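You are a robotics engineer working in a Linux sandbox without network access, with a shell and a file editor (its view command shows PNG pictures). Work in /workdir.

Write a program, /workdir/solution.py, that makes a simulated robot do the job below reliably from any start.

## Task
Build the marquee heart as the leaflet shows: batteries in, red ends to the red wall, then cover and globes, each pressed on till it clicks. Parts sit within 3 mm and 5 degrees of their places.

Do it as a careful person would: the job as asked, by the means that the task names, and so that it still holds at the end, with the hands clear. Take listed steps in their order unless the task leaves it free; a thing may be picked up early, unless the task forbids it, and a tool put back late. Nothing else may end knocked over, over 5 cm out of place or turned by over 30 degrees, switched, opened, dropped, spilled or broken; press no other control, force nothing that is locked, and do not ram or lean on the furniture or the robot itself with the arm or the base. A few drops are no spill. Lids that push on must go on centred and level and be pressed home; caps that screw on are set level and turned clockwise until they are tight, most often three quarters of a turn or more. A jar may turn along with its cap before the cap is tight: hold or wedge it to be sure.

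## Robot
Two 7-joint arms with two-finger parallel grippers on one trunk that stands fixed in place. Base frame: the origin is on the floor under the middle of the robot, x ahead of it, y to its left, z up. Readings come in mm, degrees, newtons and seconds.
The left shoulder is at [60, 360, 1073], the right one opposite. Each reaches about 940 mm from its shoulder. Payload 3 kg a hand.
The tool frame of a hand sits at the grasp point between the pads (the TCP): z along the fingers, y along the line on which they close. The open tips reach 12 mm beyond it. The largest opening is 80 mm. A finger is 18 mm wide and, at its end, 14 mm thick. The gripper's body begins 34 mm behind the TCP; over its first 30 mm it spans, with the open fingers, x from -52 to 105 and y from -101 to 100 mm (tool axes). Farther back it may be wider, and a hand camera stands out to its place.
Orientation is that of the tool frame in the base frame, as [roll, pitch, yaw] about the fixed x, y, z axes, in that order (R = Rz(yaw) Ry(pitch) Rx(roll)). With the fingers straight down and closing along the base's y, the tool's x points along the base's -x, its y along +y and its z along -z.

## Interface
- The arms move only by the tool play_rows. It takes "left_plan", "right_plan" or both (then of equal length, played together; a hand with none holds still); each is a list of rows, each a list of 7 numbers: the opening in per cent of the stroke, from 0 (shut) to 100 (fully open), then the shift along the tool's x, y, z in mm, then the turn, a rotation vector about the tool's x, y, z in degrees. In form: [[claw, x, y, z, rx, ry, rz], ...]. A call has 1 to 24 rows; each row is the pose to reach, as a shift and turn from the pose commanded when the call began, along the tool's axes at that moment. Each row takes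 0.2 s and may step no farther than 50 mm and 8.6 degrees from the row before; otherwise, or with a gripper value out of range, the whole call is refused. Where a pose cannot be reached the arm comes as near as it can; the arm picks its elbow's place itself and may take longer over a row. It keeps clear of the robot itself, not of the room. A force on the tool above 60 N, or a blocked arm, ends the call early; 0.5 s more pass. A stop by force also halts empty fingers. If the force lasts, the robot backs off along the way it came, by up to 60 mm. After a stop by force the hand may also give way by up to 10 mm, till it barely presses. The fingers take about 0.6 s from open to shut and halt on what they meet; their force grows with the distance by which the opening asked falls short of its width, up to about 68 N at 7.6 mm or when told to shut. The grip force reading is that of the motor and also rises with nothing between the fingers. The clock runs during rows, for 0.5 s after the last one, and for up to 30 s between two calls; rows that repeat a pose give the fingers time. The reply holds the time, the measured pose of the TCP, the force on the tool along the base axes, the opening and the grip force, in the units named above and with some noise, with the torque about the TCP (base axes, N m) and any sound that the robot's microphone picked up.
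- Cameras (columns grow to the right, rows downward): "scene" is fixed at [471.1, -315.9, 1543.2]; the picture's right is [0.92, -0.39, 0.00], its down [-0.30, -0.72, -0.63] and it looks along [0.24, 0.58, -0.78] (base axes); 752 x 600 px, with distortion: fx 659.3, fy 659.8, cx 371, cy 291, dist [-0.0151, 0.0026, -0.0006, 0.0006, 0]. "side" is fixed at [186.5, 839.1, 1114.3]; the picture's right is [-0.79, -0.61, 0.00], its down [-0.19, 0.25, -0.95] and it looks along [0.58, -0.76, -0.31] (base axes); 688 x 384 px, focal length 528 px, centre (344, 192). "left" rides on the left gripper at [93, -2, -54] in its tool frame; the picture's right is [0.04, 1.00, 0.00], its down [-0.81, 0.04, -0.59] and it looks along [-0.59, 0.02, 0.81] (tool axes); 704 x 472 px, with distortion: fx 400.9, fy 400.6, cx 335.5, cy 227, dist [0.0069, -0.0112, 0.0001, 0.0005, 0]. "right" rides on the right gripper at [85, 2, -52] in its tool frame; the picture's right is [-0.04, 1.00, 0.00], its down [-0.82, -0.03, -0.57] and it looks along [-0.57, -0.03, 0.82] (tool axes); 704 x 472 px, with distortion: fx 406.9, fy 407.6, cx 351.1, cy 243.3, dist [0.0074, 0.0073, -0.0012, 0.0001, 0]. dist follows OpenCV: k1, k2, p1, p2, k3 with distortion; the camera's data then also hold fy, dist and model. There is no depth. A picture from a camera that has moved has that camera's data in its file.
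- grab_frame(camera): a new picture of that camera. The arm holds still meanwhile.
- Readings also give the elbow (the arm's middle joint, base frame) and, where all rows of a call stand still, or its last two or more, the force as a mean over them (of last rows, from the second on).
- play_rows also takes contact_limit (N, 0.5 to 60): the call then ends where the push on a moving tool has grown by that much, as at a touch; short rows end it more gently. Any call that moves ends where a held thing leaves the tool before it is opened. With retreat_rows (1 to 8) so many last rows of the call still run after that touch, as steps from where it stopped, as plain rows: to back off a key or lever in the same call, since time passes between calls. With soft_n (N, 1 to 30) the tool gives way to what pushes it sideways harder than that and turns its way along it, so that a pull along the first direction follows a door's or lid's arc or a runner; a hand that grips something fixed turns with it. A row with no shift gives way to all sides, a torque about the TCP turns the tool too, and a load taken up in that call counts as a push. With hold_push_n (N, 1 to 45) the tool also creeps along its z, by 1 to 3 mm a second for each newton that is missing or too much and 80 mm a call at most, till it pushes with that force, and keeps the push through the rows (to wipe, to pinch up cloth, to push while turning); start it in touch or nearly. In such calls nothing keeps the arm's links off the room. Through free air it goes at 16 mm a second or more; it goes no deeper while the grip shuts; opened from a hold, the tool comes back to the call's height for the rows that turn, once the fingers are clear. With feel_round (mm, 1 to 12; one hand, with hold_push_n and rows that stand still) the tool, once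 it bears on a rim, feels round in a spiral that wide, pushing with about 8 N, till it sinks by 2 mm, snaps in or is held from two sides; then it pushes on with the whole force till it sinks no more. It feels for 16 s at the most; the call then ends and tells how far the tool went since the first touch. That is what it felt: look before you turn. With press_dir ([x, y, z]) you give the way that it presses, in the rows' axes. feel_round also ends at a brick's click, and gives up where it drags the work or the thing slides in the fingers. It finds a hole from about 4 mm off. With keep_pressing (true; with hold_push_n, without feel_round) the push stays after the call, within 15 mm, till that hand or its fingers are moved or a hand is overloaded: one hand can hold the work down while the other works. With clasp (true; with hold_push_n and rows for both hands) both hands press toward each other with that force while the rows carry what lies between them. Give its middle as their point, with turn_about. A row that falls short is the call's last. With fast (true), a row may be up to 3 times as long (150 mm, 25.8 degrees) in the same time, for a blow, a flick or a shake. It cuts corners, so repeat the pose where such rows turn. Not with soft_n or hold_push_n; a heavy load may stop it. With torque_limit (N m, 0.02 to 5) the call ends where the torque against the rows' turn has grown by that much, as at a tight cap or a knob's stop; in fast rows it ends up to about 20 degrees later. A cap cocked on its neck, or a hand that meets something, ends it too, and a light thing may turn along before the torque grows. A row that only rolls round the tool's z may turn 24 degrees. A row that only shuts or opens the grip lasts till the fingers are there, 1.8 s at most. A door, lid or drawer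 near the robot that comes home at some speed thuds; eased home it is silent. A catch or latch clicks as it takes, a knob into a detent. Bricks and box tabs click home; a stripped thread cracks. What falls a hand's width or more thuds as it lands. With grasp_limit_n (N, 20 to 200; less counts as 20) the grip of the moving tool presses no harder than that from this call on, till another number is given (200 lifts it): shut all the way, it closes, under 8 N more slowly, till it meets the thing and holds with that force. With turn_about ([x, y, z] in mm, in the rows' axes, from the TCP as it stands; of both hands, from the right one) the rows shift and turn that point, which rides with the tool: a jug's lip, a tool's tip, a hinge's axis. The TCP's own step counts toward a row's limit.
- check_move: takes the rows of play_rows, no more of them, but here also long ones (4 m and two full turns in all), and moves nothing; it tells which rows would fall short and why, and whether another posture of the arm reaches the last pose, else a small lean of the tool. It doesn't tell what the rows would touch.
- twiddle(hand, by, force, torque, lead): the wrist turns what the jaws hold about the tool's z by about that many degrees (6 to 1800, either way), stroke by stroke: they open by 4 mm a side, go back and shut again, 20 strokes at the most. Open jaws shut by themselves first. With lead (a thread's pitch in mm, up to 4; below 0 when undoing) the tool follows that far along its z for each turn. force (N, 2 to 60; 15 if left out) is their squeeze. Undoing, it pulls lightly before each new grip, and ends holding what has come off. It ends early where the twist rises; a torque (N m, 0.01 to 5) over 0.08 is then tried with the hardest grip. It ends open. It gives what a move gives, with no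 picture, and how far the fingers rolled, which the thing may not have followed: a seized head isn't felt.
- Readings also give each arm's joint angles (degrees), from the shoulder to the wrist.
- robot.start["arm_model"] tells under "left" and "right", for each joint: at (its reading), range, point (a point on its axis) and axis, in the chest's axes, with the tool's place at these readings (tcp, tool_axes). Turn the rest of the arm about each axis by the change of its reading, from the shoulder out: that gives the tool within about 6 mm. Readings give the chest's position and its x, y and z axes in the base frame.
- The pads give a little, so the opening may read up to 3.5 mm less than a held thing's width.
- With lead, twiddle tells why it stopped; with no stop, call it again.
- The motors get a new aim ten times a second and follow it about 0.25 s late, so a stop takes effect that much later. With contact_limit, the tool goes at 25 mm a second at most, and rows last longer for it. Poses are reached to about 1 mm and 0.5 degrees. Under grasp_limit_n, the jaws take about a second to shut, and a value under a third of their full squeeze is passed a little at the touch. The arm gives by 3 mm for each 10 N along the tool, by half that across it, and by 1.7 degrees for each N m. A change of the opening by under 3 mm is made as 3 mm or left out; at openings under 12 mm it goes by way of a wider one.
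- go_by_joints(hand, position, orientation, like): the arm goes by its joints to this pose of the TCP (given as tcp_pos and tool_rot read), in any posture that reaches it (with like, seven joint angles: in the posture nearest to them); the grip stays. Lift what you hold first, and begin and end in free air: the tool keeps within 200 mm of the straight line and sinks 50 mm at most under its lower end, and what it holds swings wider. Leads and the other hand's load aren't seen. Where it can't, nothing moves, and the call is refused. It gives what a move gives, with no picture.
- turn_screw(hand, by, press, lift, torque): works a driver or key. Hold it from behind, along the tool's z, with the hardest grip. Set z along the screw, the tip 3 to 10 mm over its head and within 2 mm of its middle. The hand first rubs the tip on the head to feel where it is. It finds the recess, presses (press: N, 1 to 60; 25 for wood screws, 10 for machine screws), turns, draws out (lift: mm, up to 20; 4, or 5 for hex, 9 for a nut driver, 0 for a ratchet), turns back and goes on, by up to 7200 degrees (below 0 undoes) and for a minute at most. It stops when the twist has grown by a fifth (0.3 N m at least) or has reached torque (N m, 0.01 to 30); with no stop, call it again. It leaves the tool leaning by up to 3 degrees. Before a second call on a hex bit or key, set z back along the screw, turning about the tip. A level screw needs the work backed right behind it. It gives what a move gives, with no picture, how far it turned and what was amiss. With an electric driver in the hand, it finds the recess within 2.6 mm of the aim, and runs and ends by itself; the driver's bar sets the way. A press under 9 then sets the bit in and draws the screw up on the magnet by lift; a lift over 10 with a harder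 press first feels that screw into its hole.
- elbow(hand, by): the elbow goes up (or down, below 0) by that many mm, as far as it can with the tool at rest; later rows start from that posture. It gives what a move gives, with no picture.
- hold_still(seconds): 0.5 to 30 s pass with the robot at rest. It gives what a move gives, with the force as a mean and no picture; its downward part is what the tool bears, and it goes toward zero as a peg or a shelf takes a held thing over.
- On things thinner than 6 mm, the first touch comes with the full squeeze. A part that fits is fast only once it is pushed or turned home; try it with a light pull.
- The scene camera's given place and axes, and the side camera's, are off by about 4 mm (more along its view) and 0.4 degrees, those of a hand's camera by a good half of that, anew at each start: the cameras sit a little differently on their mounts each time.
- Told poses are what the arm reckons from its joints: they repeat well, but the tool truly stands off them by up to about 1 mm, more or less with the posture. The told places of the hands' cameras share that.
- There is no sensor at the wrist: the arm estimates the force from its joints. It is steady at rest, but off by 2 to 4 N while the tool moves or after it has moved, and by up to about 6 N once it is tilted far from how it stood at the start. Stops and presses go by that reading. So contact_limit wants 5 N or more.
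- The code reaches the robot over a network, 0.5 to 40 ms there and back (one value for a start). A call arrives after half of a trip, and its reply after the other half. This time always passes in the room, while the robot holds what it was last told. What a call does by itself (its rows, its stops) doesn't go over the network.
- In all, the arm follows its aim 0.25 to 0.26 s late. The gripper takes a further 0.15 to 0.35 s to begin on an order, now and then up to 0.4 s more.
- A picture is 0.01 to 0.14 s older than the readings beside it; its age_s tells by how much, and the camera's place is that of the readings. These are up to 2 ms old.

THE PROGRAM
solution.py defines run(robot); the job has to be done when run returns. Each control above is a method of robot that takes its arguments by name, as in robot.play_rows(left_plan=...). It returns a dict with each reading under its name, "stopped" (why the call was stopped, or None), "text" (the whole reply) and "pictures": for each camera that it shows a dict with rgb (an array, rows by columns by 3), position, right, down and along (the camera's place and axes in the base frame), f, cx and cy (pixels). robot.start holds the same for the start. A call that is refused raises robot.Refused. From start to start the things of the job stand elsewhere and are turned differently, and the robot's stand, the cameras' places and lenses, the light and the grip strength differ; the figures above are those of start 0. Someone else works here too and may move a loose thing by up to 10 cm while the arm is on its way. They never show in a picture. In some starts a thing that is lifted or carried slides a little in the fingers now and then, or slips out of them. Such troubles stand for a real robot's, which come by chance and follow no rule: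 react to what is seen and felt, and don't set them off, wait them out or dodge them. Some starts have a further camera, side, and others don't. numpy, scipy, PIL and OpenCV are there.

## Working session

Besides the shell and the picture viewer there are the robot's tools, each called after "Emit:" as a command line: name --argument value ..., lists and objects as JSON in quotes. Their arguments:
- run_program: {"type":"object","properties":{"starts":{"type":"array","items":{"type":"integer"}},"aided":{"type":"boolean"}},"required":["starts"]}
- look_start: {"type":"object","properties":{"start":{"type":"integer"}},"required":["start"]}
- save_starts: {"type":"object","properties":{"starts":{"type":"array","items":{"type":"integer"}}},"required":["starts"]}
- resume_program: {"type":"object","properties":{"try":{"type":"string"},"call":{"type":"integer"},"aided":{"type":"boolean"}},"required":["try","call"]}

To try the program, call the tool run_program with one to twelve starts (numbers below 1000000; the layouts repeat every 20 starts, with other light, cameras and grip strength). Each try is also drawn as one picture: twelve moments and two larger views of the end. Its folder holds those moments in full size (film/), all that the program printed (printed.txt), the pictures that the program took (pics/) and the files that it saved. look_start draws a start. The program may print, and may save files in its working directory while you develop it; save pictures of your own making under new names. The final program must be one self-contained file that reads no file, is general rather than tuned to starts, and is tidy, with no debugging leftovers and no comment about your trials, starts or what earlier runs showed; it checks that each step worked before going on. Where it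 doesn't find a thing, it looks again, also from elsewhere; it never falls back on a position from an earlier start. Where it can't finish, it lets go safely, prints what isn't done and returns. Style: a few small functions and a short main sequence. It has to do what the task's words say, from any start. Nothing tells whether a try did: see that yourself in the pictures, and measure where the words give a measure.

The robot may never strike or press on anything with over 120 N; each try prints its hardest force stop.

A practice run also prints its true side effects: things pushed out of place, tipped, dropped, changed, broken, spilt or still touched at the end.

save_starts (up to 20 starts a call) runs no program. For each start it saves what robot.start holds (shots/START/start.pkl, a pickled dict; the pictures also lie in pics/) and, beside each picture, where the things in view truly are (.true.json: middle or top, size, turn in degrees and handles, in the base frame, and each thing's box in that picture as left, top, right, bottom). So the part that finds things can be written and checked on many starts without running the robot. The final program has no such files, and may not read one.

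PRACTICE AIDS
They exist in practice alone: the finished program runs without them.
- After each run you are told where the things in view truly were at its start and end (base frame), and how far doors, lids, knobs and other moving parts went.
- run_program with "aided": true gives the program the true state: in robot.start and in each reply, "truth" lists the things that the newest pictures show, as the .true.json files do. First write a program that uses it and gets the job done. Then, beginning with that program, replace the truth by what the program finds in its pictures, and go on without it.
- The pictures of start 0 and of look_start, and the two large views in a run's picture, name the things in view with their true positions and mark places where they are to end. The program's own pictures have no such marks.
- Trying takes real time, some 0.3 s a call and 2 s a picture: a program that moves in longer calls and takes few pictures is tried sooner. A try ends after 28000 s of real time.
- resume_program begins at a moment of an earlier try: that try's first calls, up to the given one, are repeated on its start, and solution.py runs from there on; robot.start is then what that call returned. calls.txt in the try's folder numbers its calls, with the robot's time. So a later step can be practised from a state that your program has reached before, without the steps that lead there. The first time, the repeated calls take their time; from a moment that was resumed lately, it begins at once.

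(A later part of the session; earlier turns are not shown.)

```bash
cd /workdir && grep -E ' drop |!!' runs/015_start208/notes.txt | cut -c1-130; python3 dev/v.py 015_start208 4 0.5 $(grep ' drop ' runs/015_start208/notes.txt | sed 's/.*#//')
```

```text
c39 t54 drop white globe 1 0 0 [654.0 -122.2 803.6] #12
c57 t72 drop white globe 2 30 0 [715.1 -130.2 834.1] #15
c73 t95 drop white globe 3 50 0.15 [728.8 -33.9 853.0] #18
c90 t113 drop white globe 4 50 0.50 [780.8 232.6 854.0] #21
c109 t137 drop gold globe 1 10 0.02 [660.8 -58.0 814.8] #24
c125 t158 drop gold globe 2 50 0 [795.1 308.4 852.9] #27
c142 t176 drop gold globe 3 50 0.80 [819.7 139.1 853.0] #30
c159 t195 drop gold globe 4 50 0.30 [721.6 280.3 852.9] #33
```

View /workdir/tmp/a.png

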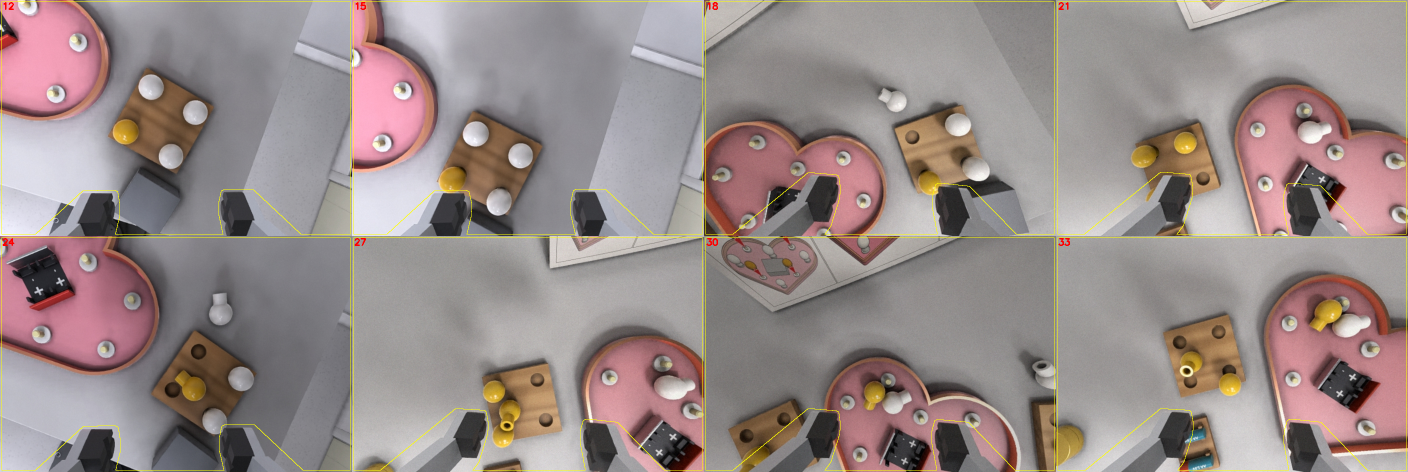

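```bash
cd /workdir && ls && wc -l src/*.py && cat src/10_shapes.py src/20_view.py src/30_find.py
```

```text
build.py
dev
ed.py
mont.py
pics
runs
shots
solution.py
src
start0
tmp
truth.py
  138 src/10_shapes.py
  183 src/20_view.py
  132 src/30_find.py
  130 src/40_arm.py
   99 src/50_plan.py
  301 src/60_job.py
  983 total
"""Builds the marquee heart: two batteries, their cover, four white and four gold globes.

Lengths are in mm and angles in degrees; a frame is a 4 x 4 matrix. The hand cameras find each
thing by its colour and then fit its outline to the edges in the picture.
"""
from collections import namedtuple
from contextlib import suppress
from copy import copy
from dataclasses import dataclass
from itertools import permutations, product

import cv2
import numpy as np
from numpy.linalg import inv, norm
from scipy.ndimage import gaussian_filter1d
from scipy.spatial.transform import Rotation


class Miss(Exception):
    """A step did not work out; it may be tried again."""


# ---------------------------------------------------------------- frames and shapes

def frame_at(place=(0, 0, 0), yaw=0, pitch=0, roll=0):
    frame = np.eye(4)
    frame[:3, :3] = Rotation.from_euler("xyz", [roll, pitch, yaw], degrees=True).as_matrix()
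    frame[:3, 3] = place
    return frame


def hand_at(place, heading, lean):
    """A tool frame with its fingers down and its camera toward the heading, raised by the lean."""
    return frame_at(place, heading, -lean, 180)


def moved(frame, shift, turn=(0, 0, 0)):
    """The frame shifted, and turned about its own origin, in the base's axes."""
    result = frame.copy()
    result[:3, :3] = Rotation.from_rotvec(turn, degrees=True).as_matrix() @ frame[:3, :3]
    result[:3, 3] += shift
    return result


def raised(frame, height):
    return moved(frame, (0, 0, height))


def carry(frame, points):
    return np.asarray(points, float) @ frame[:3, :3].T + frame[:3, 3]


def bearing(vector):
    return np.degrees(np.arctan2(vector[1], vector[0]))


def wrapped(angle, middle=0):
    return (angle - middle + 180) % 360 + middle - 180


def turn_between(start, end):
    return Rotation.from_matrix(start[:3, :3].T @ end[:3, :3]).as_rotvec(degrees=True)


def ring(radius, count=40):
    angles = np.linspace(0, 2 * np.pi, count, endpoint=False)
    return radius * np.c_[np.cos(angles), np.sin(angles), 0 * angles]


def lathe(*profile):
    return np.vstack([ring(radius) + (0, 0, z) for radius, z in profile])


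def block(xs, ys, zs):
    return np.array(list(product(xs, ys, zs)), float)


# The kit at its nominal size; the cameras measure its true scale. The heart's frame lies on the
# table under its middle, with y toward the notch. A battery's x points to its red end. A globe's
# origin is the middle of its ball, with the neck along -z.
FLOOR, DISC_TOP, PEG_TOP, RIM_TOP = 11.3, 14.7, 24.1, 25.5
BALL, NECK, GLOBE_IN_HOLDER, BATTERY_ON_REST = 14.2, 24.0, 29.6, 14.3
COVER_HALF = np.array([31.2, 27.25, 11.08])
BAYS = np.array([(0, 17.0, 22.1), (0, -10.4, 22.1)])
COVER_SEAT = np.array([0, 3.3, FLOOR + COVER_HALF[2]])
SOCKETS = np.array([(0, -80, 0), (54.9, -27.95, 0), (102.45, 31.9, 0), (62.6, 85.85, 0),
                    (0, 58.5, 0), (-62.6, 85.85, 0), (-102.45, 31.9, 0), (-54.9, -27.95, 0)])
LOBE = [(62 + 68 * np.cos(a), 46 + 68 * np.sin(a), 0) for a in np.radians(range(-44, 156, 8))]
HEART_OUTLINE = np.vstack([[(0, -115, 0)], LOBE, np.array(LOBE)[::-1] * (-1, 1, 1)])

# A solid is a convex cloud of points. Its edge tells how light, redness and yellowness change
# across its outline: one row for a change of known sign, several for any change.
Solid = namedtuple("Solid", "points edge")
TO_LIGHT, TO_PINK, FROM_YELLOW = [(1, 0, 0)], [(0, 1, 0)], [(0, 0.3, -1)]
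ANY_EDGE, HUE_EDGE = np.eye(3), np.diag([0.25, 1, 0.7])
GLOBE = [lathe(*[(BALL * np.cos(a), BALL * np.sin(a)) for a in np.radians(range(-90, 91, 9))]),
         lathe((8, -11.5), (8, -NECK))]
GLOBES = ("white", "gold")
SOLIDS = {
    "battery": [Solid(lathe((6.77, -23.65), (6.77, 22.3))[:, ::-1], HUE_EDGE)],
    "cover": [Solid(block((-1, 1), (-1, 1), [1]) * COVER_HALF, ANY_EDGE),
              Solid(block((-1, 1), (-1, 1), (-1, 1)) * COVER_HALF, 0.8 * ANY_EDGE)],
    "white": [Solid(points, ANY_EDGE) for points in GLOBE],
    "gold": [Solid(points, ANY_EDGE) for points in GLOBE],
    "heart": [Solid(lathe((3.8, DISC_TOP), (3.8, PEG_TOP - 0.7), (3.1, PEG_TOP)) + socket, FROM_YELLOW)
              for socket in SOCKETS]
    + [Solid(lathe((10.33, FLOOR), (10.33, DISC_TOP)) + socket, TO_PINK) for socket in SOCKETS],
}


def fingers(opening):
    """The two fingers as convex clouds in the tool frame."""
    finger = np.vstack([block((-5, 5), (0, 14), [12]), block((-9.3, 9.3), (0, 14.5), [9.5]),
                        block((-10.5, 10.5), (0, 19), [-6]), block((-12, 12), (12, 32), [-30])]) + (0, opening / 2, 0)
    return [finger, finger * (1, -1, 1)]


@dataclass(eq=False)
class Thing:
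    kind: str
    frame: np.ndarray
    scale: float
    match: float = 0.0

    @property
    def place(self):
        return self.frame[:3, 3]

    def at(self, points):
        return carry(self.frame, self.scale * np.asarray(points, float))

    def clouds(self):
        return [self.at(solid.points) for solid in SOLIDS[self.kind]]

    def put(self, frame, scale=None):
        return Thing(self.kind, frame, scale or self.scale, self.match)


# ---------------------------------------------------------------- pictures

def sample(image, pixels, outside=0):
    flat = np.asarray(pixels, np.float32).reshape(-1, 2)
    rows = np.resize(flat, (len(flat) // 1000 + 1, 1000, 2))
    values = cv2.remap(image, rows, None, cv2.INTER_LINEAR, borderValue=outside)
    return values.reshape(-1, *image.shape[2:])[:len(flat)].reshape(pixels.shape[:-1] + image.shape[2:])


def colour_cast(rgb):
    """The commonest tint in a picture of the grey room."""
    pixels = rgb[::4, ::4].reshape(-1, 3) + 1.0
    pixels = pixels[(pixels.max(1) < 250) & (pixels.min(1) > 40)]
    tints = np.log(pixels / pixels[:, 1:2])
    cast = np.median(tints, 0)
    for _ in range(3):
        cast = np.median(tints[np.argsort(norm(tints - cast, axis=1))[:len(tints) // 2]], 0)
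    return np.exp(cast)


class View:
    """A picture from a hand camera, freed of its colour cast, with the camera's geometry."""

    def __init__(self, picture, shift, cast, hidden):
        axes = np.array([picture["right"], picture["down"], picture["along"]]).T
        self.axes = Rotation.from_matrix(axes).as_matrix()
        self.place = np.array(picture["position"]) + shift
        self.focal = np.array([picture["f"], picture.get("fy", picture["f"])])
        self.centre = np.array([picture["cx"], picture["cy"]])
        self.lens = picture.get("dist", np.zeros(5))
        self.size = np.array(picture["rgb"].shape[1::-1])
        rgb = np.minimum(picture["rgb"] / cast, 255 / cast.max()).astype(np.float32)
        r, g, b = cv2.split(cv2.GaussianBlur(rgb, (0, 0), 0.7) + 8)
        self.colour = cv2.merge([(r + g + b) / 3, r - g, g - b])
        self.light, self.red, self.yellow = g, np.log(r / g), np.log(g / b)
        self.free = np.ones(g.shape, np.float32)
        for cloud in hidden:
            cv2.fillConvexPoly(self.free, cv2.convexHull(self.project(cloud).astype(np.int32)), 0)
        self.free = cv2.erode(self.free, np.ones((7, 7)), borderValue=0)

    def project(self, points):
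        local = (points - self.place) @ self.axes
        x, y = np.moveaxis(np.clip(local[..., :2] / np.maximum(local[..., 2:], 1), -4, 4), -1, 0)
        k1, k2, p1, p2, k3 = self.lens
        r2 = np.minimum(x * x + y * y, 2.5)
        gain = 1 + r2 * (k1 + r2 * (k2 + r2 * k3)) + 2 * (p1 * y + p2 * x)
        return np.stack([x * gain + p2 * r2, y * gain + p1 * r2], -1) * self.focal + self.centre

    def within(self, frame):
        """The same view for points given in that frame."""
        view = copy(self)
        view.axes, view.place = frame[:3, :3].T @ self.axes, carry(inv(frame), self.place)
        return view

    def shows(self, points):
        return sample(self.free, self.project(points)) > 0.5

    def mask(self, name):
        red, yellow = self.red, self.yellow
        return {"pink": (red > 0.17) & (red - 0.7 * yellow > 0.17),
                "red": red > 0.62,
                "teal": red < -0.22,
                "gold": (yellow > 0.45) & (yellow > 1.8 * red),
                "wood": (red > 0.1) & (yellow > 0.17),
                "white": (abs(red) < 0.13) & (abs(yellow) < 0.16)}[name].astype(np.float32)

    def share(self, name, points):
        """How many of the points show this colour, of those that can be seen."""
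        seen = self.shows(points)
        return (sample(self.mask(name), self.project(points)) * seen).sum(-1) / np.maximum(seen.sum(-1), 1)

    def grid(self, height, cell):
        """Points on a level plane under the camera."""
        span = np.arange(-1, 1, cell / (1.3 * (self.place[2] - height))) * 1.3 * (self.place[2] - height)
        middle = self.place + self.axes[:, 2] * (height - self.place[2]) / min(self.axes[2, 2], -0.6)
        xs = middle[0] + span
        return np.stack(np.meshgrid(xs[(xs > 330) & (xs < 1030)], middle[1] + span, height), -1)[:, :, 0]


# ---------------------------------------------------------------- fitting outlines to edges

def outline(view, cloud):
    """Points along the outline of a convex cloud, with their pixels and outward normals."""
    pixels = view.project(cloud)
    first = cv2.convexHull(pixels.astype(np.float32), returnPoints=False)[:, 0]
    second = np.roll(first, -1)
    sides = pixels[second] - pixels[first]
    lengths = norm(sides, axis=1) + 1e-9
    ends = np.cumsum(lengths)
    along = np.linspace(0, ends[-1], int(np.clip(ends[-1] / 3, 24, 400)), endpoint=False)
    side = np.searchsorted(ends, along)
    back = ((ends[side] - along) / lengths[side])[:, None]
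    points = cloud[first[side]] * back + cloud[second[side]] * (1 - back)
    return points, view.project(points), sides[side, ::-1] * (1, -1) / lengths[side, None]


def covered(pixels, edge_pixels, normals):
    return (pixels @ normals.T - (edge_pixels * normals).sum(1)).max(1) < 2


def nearest_edges(view, pixels, normals, edge, reach):
    """How far along each normal the best edge lies, and how strong it is."""
    steps = np.arange(-np.ceil(reach) - 2, np.ceil(reach) + 2.1, 0.5)
    lines = np.clip(pixels[:, None] + steps[:, None] * normals[:, None], 0, view.size - 1)
    slope = 2 * gaussian_filter1d(sample(view.colour, lines) @ np.transpose(edge), 1.6, axis=1, order=1)
    slope = slope[..., 0] if len(edge) == 1 else norm(slope, axis=2)
    before, here, after, steps = slope[:, 3:-5], slope[:, 4:-4], slope[:, 5:-3], steps[4:-4]
    peaks = np.where((here >= before) & (here >= after), np.maximum(here, 0), 0)
    best = np.arange(len(pixels)), (np.sqrt(peaks) / (1 + (steps / reach) ** 2)).argmax(1)
    bend = np.minimum(before[best] + after[best] - 2 * here[best], -1e-6)
    return steps[best[1]] + np.clip((before[best] - after[best]) / bend, -1, 1) / 4, peaks[best]


def edge_samples(view, thing, solids, hidden, reach):
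    """For each visible outline point: the point, its normal, the edge's pixel and its strength."""
    outlines = [outline(view, thing.at(solid.points)) for solid in solids]
    screens = [outline(view, cloud) for cloud in hidden]
    rows = [np.zeros((0, 8))]
    for i, (points, pixels, normals) in enumerate(outlines):
        seen = view.shows(points)
        others = [outlines[j] for j, solid in enumerate(solids)
                  if j < i or (j > i and solid.edge is solids[i].edge)]
        for other in others + screens if seen.any() else []:
            seen &= ~covered(pixels, *other[1:])
        if seen.any():
            points, pixels, normals = points[seen], pixels[seen], normals[seen]
            offsets, strengths = nearest_edges(view, pixels, normals, solids[i].edge, reach)
            rows.append(np.c_[points, normals, pixels + offsets[:, None] * normals, strengths])
    return np.vstack(rows)


def fit(views, guess, slack, reach, hidden=(), solids=None, first=0):
    """Moves the guess till its outline lies on edges; match is the share of it that does.

    slack: how far the guess may be off along and about the base's x, y and z, and in scale.
    """
    def changed(change):
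        return Thing(guess.kind, moved(guess.frame, change[:3], change[3:6]), guess.scale * (1 + change[6]))

    def misses(change):
        return np.concatenate([((view.project(changed(change).at(points)) - rows[:, 5:7]) * rows[:, 3:5]).sum(1)
                               for view, points, rows in zip(views, local, found)])

    change, stiffness = np.zeros(7) + first, np.diag(1 / np.maximum(slack, 1e-5) ** 2)
    pixels_per_mm = views[0].focal[0] / norm(guess.place - views[0].place)
    for window in np.geomspace(max(reach * pixels_per_mm, 3), 2.5, 5):
        thing = changed(change)
        found = [edge_samples(view, thing, solids or SOLIDS[guess.kind], hidden, window) for view in views]
        local = [carry(inv(thing.frame), rows[:, :3]) / thing.scale for rows in found]
        strengths = np.concatenate([rows[:, 7] for rows in found])
        if len(strengths) < 12:
            return Thing(guess.kind, guess.frame, guess.scale)
        start, errors = change, misses(change)
        slopes = np.array([misses(change + step) - errors for step in 1e-4 * np.eye(7)]).T / 1e-4
        for width in np.geomspace(window, window / 5, 6):
            left = errors + slopes @ (change - start)
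            weighted = slopes.T * (np.clip(strengths / 4, 0, 1) ** 2 / (1 + (left / width) ** 2) ** 2)
            change = change - np.linalg.solve(weighted @ slopes + stiffness, weighted @ left + stiffness @ change)
    thing = changed(change)
    thing.match = np.mean((abs(misses(change)) < 1.2) & (strengths > 1.5))
    return thing


def best_fit(views, guess, slack, reach, hidden=(), solids=None):
    """The best of several fits that begin a little apart, and tilted if the thing may be."""
    firsts = [0] + [np.r_[shift, 0, 0, 0, 0] for shift in ring(0.7 * reach, 4)]
    firsts += [np.r_[0, 0, 0, guess.frame[:3, :3] @ tilt, 0] for tilt in ring(2 * slack[4], 6) if slack[4] > 1]
    return max((fit(views, guess, slack, reach, hidden, solids, first) for first in firsts),
               key=lambda thing: thing.match - 0.01 * norm(turn_between(guess.frame, thing.frame)[:2]))


def camera_shift(view, tool, opening):
    """How far the camera sits off its told place (tool axes), from where it sees the dark pads."""
    pad = block((-9.2, 9.2), (0, 9.5), (-5, 9.55)) + (0, opening / 2, 0)
    inner = block((-11, 11), (-opening / 2 - 2, opening / 2 + 2), (-7, 13))
    back = block((-12, -6), (-opening, opening), (-9, -4))
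    pads = Thing("pads", tool, 1)
    for reach in (7, 3):
        pads = best_fit([view], pads, (3, 3, 3, 0, 0, 0, 0), reach, [carry(tool, inner), carry(tool, back)],
                        [Solid(pad, TO_LIGHT), Solid(pad * (1, -1, 1), TO_LIGHT)])
    return tool[:3, :3].T @ (tool[:3, 3] - pads.place), pads.match


# ---------------------------------------------------------------- finding things

ON_TABLE = (10, 10, 0.7, 0, 0, 10, 0)


def peaks(score, least, spacing, count=12):
    top = (score >= cv2.dilate(score, np.ones((spacing, spacing)))) & (score > least)
    chosen = []
    for index in sorted(map(tuple, np.argwhere(top)), key=lambda index: -score[index]):
        if len(chosen) < count and all(norm(np.subtract(index, other)) > spacing / 2 for other in chosen):
            chosen.append(index)
    return chosen


def search(view, mask, shape, height, cell, yaws, least):
    """Frames at which a level shape is filled by the mask and its surroundings are not."""
    grid = view.grid(height, cell)
    top = sample((2 * mask - 1) * view.free, view.project(grid))
    half = int(norm(shape, axis=1).max() / cell) + 6
    scores = []
    for yaw in yaws:
        inner = np.zeros((2 * half + 1, 2 * half + 1), np.float32)
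        cv2.fillPoly(inner, [np.rint(carry(frame_at(yaw=yaw), shape)[:, :2] / cell + half).astype(np.int32)], 1)
        outer = cv2.dilate(inner, cv2.getStructuringElement(cv2.MORPH_ELLIPSE, (11, 11))) - inner
        kernel = 0.6 * inner / inner.sum() - 0.4 * outer / outer.sum()
        scores.append(cv2.filter2D(top, -1, kernel, borderType=cv2.BORDER_CONSTANT))
    best = np.argmax(scores, 0)
    return [frame_at(grid[index], yaws[best[index]]) for index in peaks(np.max(scores, 0), least, half)]


def rectangle(half_x, half_y):
    return np.array([(1, 1, 0), (-1, 1, 0), (-1, -1, 0), (1, -1, 0)]) * (half_x, half_y, 0)


def find_heart(view, table, scale, height_slack):
    mask, shape = view.mask("pink"), (scale + 0.02) * HEART_OUTLINE
    frames = [frame for yaw in range(0, 360, 30)
              for frame in search(view, mask, shape, table + RIM_TOP, 5, range(yaw, yaw + 30, 6), 0.45)[:2]]
    hearts = [fit([view], Thing("heart", raised(frame, -RIM_TOP), scale), (15, 15, height_slack, 0, 0, 8, 0), 14)
              for frame in frames]
    hearts = [best_fit([view], heart, (15, 15, height_slack, 0, 0, 8, 0), 8) for heart in hearts if heart.match > 0.3]
    hearts = [heart for heart in hearts if heart.match > 0.5 and view.shows(heart.at(SOCKETS)).sum() > 4]
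    return max(hearts, key=lambda heart: heart.match, default=None)


def red_end_shows(view, battery):
    red, teal = (sample(view.red, view.project(battery.at(ring(2.5) + (x, 0, 6)))).mean() for x in (17, -17))
    return red > 0.25 and teal < -0.1 and view.shows(battery.at([(-20, 0, 0), (20, 0, 0)])).all()


def find_batteries(view, heart):
    height = heart.at((0, 0, BATTERY_ON_REST))[2] + 4
    frames = [raised(frame, -4) @ frame_at(yaw=yaw) @ frame_at((along, 0, 0)) for yaw in (0, 180) for along in (6, 14)
              for frame in search(view, view.mask("teal"), rectangle(16, 6.5), height, 1.5, range(0, 180, 10), 0.3)]
    found = [best_fit([view], Thing("battery", frame, heart.scale), ON_TABLE, 4) for frame in frames]
    return [battery for battery in found if red_end_shows(view, battery)]


def find_covers(view, heart):
    """The cover is as grey as the table, so it is known by four edges round a plain top."""
    grid = view.grid(heart.at(2 * COVER_HALF)[2], 1.5)
    pixels = view.project(grid)
    top = cv2.GaussianBlur(sample(np.log(view.light) + 2 * view.yellow, pixels), (0, 0), 1)
    slope = cv2.Sobel(top, -1, 1, 0) + 1j * cv2.Sobel(top, -1, 0, 1)
    edges = slope ** 2 / (abs(slope) ** 2 + 0.12 ** 2) * sample(view.free, pixels)
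    plain = sample(view.mask("white") * view.free, pixels) * (1 - abs(edges))
    yaws, scores = range(0, 180, 6), []
    for yaw in yaws:
        spin = np.exp(-1j * np.radians(yaw))
        local = (np.arange(-32, 33) + 1j * np.arange(-32, 33)[:, None]) * 1.5 * spin / heart.scale
        x, y = abs(local.real) - COVER_HALF[0], abs(local.imag) - COVER_HALF[1]
        sides, inside = np.exp(-x * x / 5) * (y < -2) - np.exp(-y * y / 5) * (x < -2), np.maximum(x, y) < -4
        scores.append(np.maximum(cv2.filter2D((edges * spin ** 2).real, -1, sides / abs(sides).sum()), 0)
                      * cv2.filter2D(plain, -1, inside / inside.sum()))
    best = np.argmax(scores, 0)
    frames = [frame_at(grid[index] - (0, 0, heart.scale * COVER_HALF[2]), yaws[best[index]] + turn)
              for index in peaks(np.max(scores, 0), 0.35, 25, 4) for turn in (0, 90)]
    return [best_fit([view], Thing("cover", frame, heart.scale), ON_TABLE, 3) for frame in frames]


def ball_rim(view, centres, radius, count=20):
    """Points round balls, as the camera sees them."""
    rays = centres - view.place
    across = np.cross(rays, view.axes[:, 1])
    upward = np.cross(rays, across)
    axes = np.stack([across, upward], -2)
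    return centres[..., None, :] + ring(radius, count)[:, :2] @ (axes / norm(axes, axis=-1, keepdims=True))


def globe_colour(view, centre):
    inside = np.vstack([ball_rim(view, centre, radius) for radius in (4, 8, 11)])
    return next((name for name in ("gold", "white") if view.share(name, inside) > 0.7), None)


def find_globes(view, heart):
    grid = view.grid(heart.at((0, 0, GLOBE_IN_HOLDER))[2], 2)
    likely = sample(np.maximum(view.mask("gold"), view.mask("white")) * view.free, view.project(grid)) > 0.5
    inner, outer = (view.project(ball_rim(view, grid[likely], heart.scale * BALL + step)) for step in (-2.5, 2))
    step = norm(sample(view.colour, inner) - sample(view.colour, outer), axis=-1)
    score = np.zeros(likely.shape, np.float32)
    score[likely] = (np.sqrt(np.clip(step / 50, 0, 1)) * sample(view.free, outer)).mean(1)
    found = []
    for index in peaks(score, 0.5, 11, 30):
        colour = globe_colour(view, grid[index])
        if colour:
            found.append(fit([view], Thing(colour, frame_at(grid[index]), heart.scale),
                             (10, 10, 8, 0, 0, 0, 0), 3, solids=SOLIDS[colour][:1]))
    return found


def find_in_hand(view, held):
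    """The held part as it sits now, in the tool frame; it may have slid or tilted in the jaws."""
    slid = best_fit([view], held, (0.5, 0.3, 0.8, 0, 0, 0, 0.03), 5)
    tilted = best_fit([view], slid.put(slid.frame, held.scale), (0.5, 0.3, 0.8, 3, 3, 3, 0.03), 2)
    plain_to_see = norm(turn_between(slid.frame, tilted.frame)) > (2 if held.kind in GLOBES else 5)
    seen = tilted if plain_to_see and tilted.match > slid.match + 0.08 else slid
    return seen.put(seen.frame, held.scale)


FINDERS = {"battery": find_batteries, "cover": find_covers, "white": find_globes, "gold": find_globes}
LEAST_MATCH = {"battery": 0.55, "cover": 0.62, "white": 0.78, "gold": 0.6}


def distinct(things):
    """The best match of each group of things that lie at one place."""
    kept = []
    for thing in sorted(things, key=lambda thing: -thing.match):
        if thing.match > LEAST_MATCH[thing.kind] and all(norm((thing.place - other.place)[:2]) > 12 for other in kept):
            kept.append(thing)
    return kept
```

```bash
cd /workdir && cat src/40_arm.py src/50_plan.py
```

```text
# ---------------------------------------------------------------- an arm

FULL_OPEN, TIP, TIP_HALF = 80, 12, 8.7


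class Arm:
    def __init__(self, robot, side):
        self.robot, self.side, self.reply = robot, side, robot.start
        self.sign = 1 if side == "left" else -1
        self.shoulder = np.array(robot.start["chest position"]) + (60, 360 * self.sign, 0)
        self.opening, self.clicked, self.held, self.source = FULL_OPEN, False, None, None
        self.cast, self.shift = np.ones(3), np.zeros(3)

    def reading(self, name):
        return np.array(self.reply[f"{self.side}_{name}"], float)

    @property
    def tool(self):
        return frame_at(self.reading("tcp_pos"), *self.reading("tool_rot")[::-1])

    @property
    def push(self):
        return self.reading("wrist_force")[2]

    def outward(self, place):
        return bearing(place - self.shoulder)

    def twist(self, tool):
        """How far the wrist is wound up from where the camera points away from the shoulder."""
        return wrapped(self.sign * (bearing(tool[:, 0]) - self.outward(tool[:3, 3])), 135)

    def stretch(self, tool):
        """The distance from the shoulder to the wrist, which lies 88 mm off the tool's axis."""
        x, y, z = carry(inv(tool), self.shoulder)
        return np.hypot(np.hypot(x, y) - 88, z + 207)

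    def play(self, frames, **limits):
        """Plays one row for each frame; tells whether they ran to their end."""
        tool = self.tool
        rows = [np.r_[100 * self.opening / FULL_OPEN, carry(inv(tool), frame[:3, 3]), turn_between(tool, frame)].tolist()
                for frame in frames]
        try:
            self.reply = self.robot.play_rows(**{f"{self.side}_plan": rows}, **limits)
        except self.robot.Refused as refusal:
            raise Miss(f"a move was refused: {refusal}") from refusal
        self.clicked |= any(word in str(self.reply.get("heard")) for word in ("snap", "click"))
        return not self.reply["stopped"]

    def glide(self, goal, step=40, **limits):
        """Goes straight to the goal, turning the wrist the way round that it can turn."""
        start = self.tool
        spin = (self.sign * (self.twist(goal) - self.twist(start))
                + wrapped(self.outward(goal[:3, 3]) - self.outward(start[:3, 3])))
        way, tilt = (goal - start)[:3, 3], start[:3, :3] @ turn_between(moved(start, 0, (0, 0, spin)), goal)
        count = int(max(norm(way) / step, (abs(spin) + norm(tilt)) / 7.5)) + 1
        frames = [moved(moved(start, part * way, part * tilt), 0, (0, 0, part * spin))
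                  for part in np.arange(1, count + 1)[:20] / count]
        return self.play(frames, **limits) and (count <= 20 or self.glide(goal, step, **limits))

    def move(self, goal, step=40, **limits):
        if not self.glide(goal, step, **limits):
            raise Miss(f"the {self.side} hand was stopped: {self.reply['stopped']}")

    def settle(self, goal):
        """Moves to the goal and takes out what the arm is off by."""
        for _ in range(3):
            self.move(goal, 20)
            if norm((goal - self.tool)[:2, 3]) < 0.35 and norm(turn_between(self.tool, goal)) < 0.5:
                return
        if norm((goal - self.tool)[:3, 3]) > 2:
            raise Miss(f"the {self.side} hand falls short")

    def travel(self, goal, height):
        """Moves to the goal, crossing the table no lower than that height."""
        if self.tool[2, 3] < height - 3:
            self.move(raised(self.tool, height - self.tool[2, 3]), 20)
        self.move(raised(goal, max(0, height - goal[2, 3])))
        if goal[2, 3] < height:
            self.move(goal, 20)

    def grip(self, opening):
        self.opening = min(opening, FULL_OPEN)
        self.play([self.tool])

    def let_go(self, gap):
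        self.grip(self.reading("grip_width") + gap)
        self.held = None
        self.move(raised(self.tool, 50), 8)

    def feel_for_seat(self):
        self.play([self.tool], hold_push_n=9, feel_round=4, press_dir=(-self.tool[2, :3]).tolist())

    def bear(self, newtons, sink=0):
        """Adds that much to the downward push, allowing for how the joints and the wrist give."""
        tool, axes = self.tool, frame_at(yaw=self.outward(self.tool[:3, 3]))[:3, :3]
        lever = norm((tool[:3, 3] - self.shoulder)[:2]) / 1000
        give = axes @ (0.21, 0, 0.7 * lever ** 2) + tool[:3, :3] @ ((0.15, 0.15, 0.3) * tool[2, :3])
        return self.glide(moved(tool, -newtons * give - (0, 0, sink), 0.055 * lever * newtons * axes[:, 1]), 2.5)

    def press(self, rest, most, lowest):
        """Pushes down harder step by step till something clicks, then eases off."""
        height = self.tool[2, 3]
        log, first = [], self.tool[:2, 3]  #D
        for _ in range(12):
            log.append(f"{self.tool[2, 3] - lowest - 2.5:.1f}/{self.push - rest:.0f}")  #D
            missing, sunk, height = most - self.push + rest, height - self.tool[2, 3], self.tool[2, 3]
            if self.clicked or missing < 2 or height < lowest or not self.bear(min(missing, 7), min(sunk, 1)):
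                break
        self.bear(min(0, rest - self.push))
        note("press", *log, "snap" if self.clicked else "NOCLICK", "eased", self.push - rest, self.tool[:2, 3] - first)  #D

    def picture(self):
        return self.robot.grab_frame(camera=self.side)["pictures"][self.side]

    def calibrate(self, stations):
        """Measures the camera's colour cast and true place on the way through these poses."""
        casts, shifts = [], []
        for station in stations:
            self.move(station)
            picture = self.picture()
            casts.append(colour_cast(picture["rgb"]))
            shifts.append(camera_shift(View(picture, 0, casts[-1], []), self.tool, self.reading("grip_width"))[0])
        self.cast, self.shift = np.median(casts, 0), np.median(shifts, 0)
        note("shift", self.side, self.shift, np.ptp(shifts, axis=0), self.cast)  #D

    def look(self):
        hidden = [carry(self.tool, finger) for finger in fingers(self.reading("grip_width"))]
        return View(self.picture(), self.tool[:3, :3] @ self.shift, self.cast, hidden)


# ---------------------------------------------------------------- planning grasps

# height: of the grasp point above the part's middle; turns: the headings at which the jaws fit the
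# part; period: the turn after which the part looks the same; leans: the best first.
Grasp = namedtuple("Grasp", "height turns period leans")
GLOBE_GRASP = Grasp(4.9, range(0, 360, 15), 15, (20, 26, 31, 14))
GRASPS = {"battery": Grasp(8.2, (0, 180), 360, (0, 12, 22, -12)),
          "cover": Grasp(9.1, (0, 90, 180, 270), 180, (12, 22, 0, -12)),
          "white": GLOBE_GRASP, "gold": GLOBE_GRASP}
Plan = namedtuple("Plan", "cost arm pick place")
UNFIT = 100  # the cost from which a plan is not safe to play
HAND = np.vstack([block((-17, 17), range(-100, 101, 10), [-34]),
                  block((-52, -40), range(-24, 25, 12), (-52, -70)),
                  block((80, 112), (-25, 0, 25), (-55, -88))])


def width_of(part, tool):
    if part.kind == "cover":
        return 2 * part.scale * COVER_HALF[np.argmax(abs(tool[:3, 1] @ part.frame[:3, :3]))]
    return part.scale * (13.67 if part.kind == "battery" else 2 * BALL)


def hand_on(part, turn, lean):
    back = GRASPS[part.kind].height / np.cos(np.radians(lean))
    return part.frame @ hand_at((0, 0, 0), turn, lean) @ frame_at((0, 0, -back))


def fingertips_on(part, tool):
    """The tool, turned as it is, with the lowest edge of its shut fingers on top of the part."""
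    top = np.r_[part.place[:2], np.vstack(part.clouds())[:, 2].max()]
    return moved(tool, top - carry(tool, (-TIP_HALF * np.clip(6 * tool[2, 0], -1, 1), 0, TIP)))


class Relief:
    """How high things stand on the table, with a wall for the leaflet behind them."""

    CORNER = np.array([200, -1000])

    def __init__(self, heart, things, without=None):
        self.heights = np.full((2000, 1000), heart.place[2], np.float32)
        rim = heart.at(HEART_OUTLINE + (0, 0, RIM_TOP))
        clouds = [np.vstack([a + ring(3), b + ring(3)]) for a, b in zip(rim, np.roll(rim, 1, 0))]
        clouds += [cloud for thing in [heart, *things] if thing is not without for cloud in thing.clouds()]
        clouds += [ring(27) + (*thing.place[:2], heart.at((0, 0, FLOOR))[2])
                   for thing in things if thing.kind in GLOBES]
        for cloud in sorted(clouds, key=lambda cloud: cloud[:, 2].max()):
            corners = cv2.convexHull(np.rint(cloud[:, :2] - self.CORNER).astype(np.int32))
            cv2.fillConvexPoly(self.heights, corners, cloud[:, 2].max())
        self.back, self.table = np.vstack(clouds)[:, 0].max() + 15, heart.place[2]

    def room(self, points):
        """The least height of the points above what is under them."""
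        columns, rows = np.clip(points[:, :2] - self.CORNER, 0, (999, 1999)).astype(int).T
        return (points[:, 2] - np.maximum(self.heights[rows, columns], self.table + 2 * (points[:, 0] - self.back))).min()


def pose_cost(arm, tool, width, relief):
    """Grows as the arm nears the end of its reach or turn, or the hand nears other things."""
    twist = arm.twist(tool)
    cost = np.exp((arm.stretch(tool) - 690) / 5) + np.exp((abs(twist - 135) - 155) / 4.5) + abs(twist - 15) / 90
    for margin, weight in ((3, UNFIT), (8, 3)):
        finger = np.vstack([block((-x - margin, 0, x + margin), width / 2 + np.linspace(2, thick + margin, 4), [z])
                            for x, thick, z in ((6, 14, TIP), (9, 19, -6))])
        finger = carry(tool, np.vstack([finger, finger * (1, -1, 1)]))
        finger[:, 2] = np.maximum(finger[:, 2], relief.table + 2)
        cost += weight * (relief.room(finger) < 1)
    return cost + np.exp((1 - relief.room(carry(tool, HAND))) / 3 + 3)


def options(arms, thing, relief):
    """For each arm and way of holding the thing where it is: the least cost and its tool frame."""
    grasp, best = GRASPS[thing.kind], {}
    for arm, (rank, lean), turn in product(arms, enumerate(grasp.leans), grasp.turns):
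        tool = hand_on(thing, turn, lean)
        key = arm, lean, turn % grasp.period
        cost = rank / 2 + pose_cost(arm, tool, width_of(thing, tool), relief) if arm.stretch(tool) < 730 else 1e6
        if key not in best or cost < best[key][0]:
            best[key] = cost, tool
    return best


def lined_up(part, goal):
    """The goal's frame, turned about its z to the like heading that is nearest to the part's."""
    period = 1e-6 if part.kind in GLOBES else GRASPS[part.kind].period
    return goal @ frame_at(yaw=period * round(bearing((inv(goal) @ part.frame)[:, 0]) / period))


def placing(arm, seated, relief):
    """The least cost at which the held part comes to that place, and the tool frame for it."""
    tools = [seated.frame @ frame_at(yaw=turn) @ inv(arm.held.frame) for turn in range(0, 360, GRASPS[seated.kind].period)]
    costs = [pose_cost(arm, tool, width_of(seated, tool), relief) for tool in tools]
    return min(costs), tools[np.argmin(costs)]


def joined(picks, places):
    return min((Plan(picks[key][0] + places[key][0], key[0], picks[key][1], places[key][1]) for key in picks),
               key=lambda plan: plan.cost)
```

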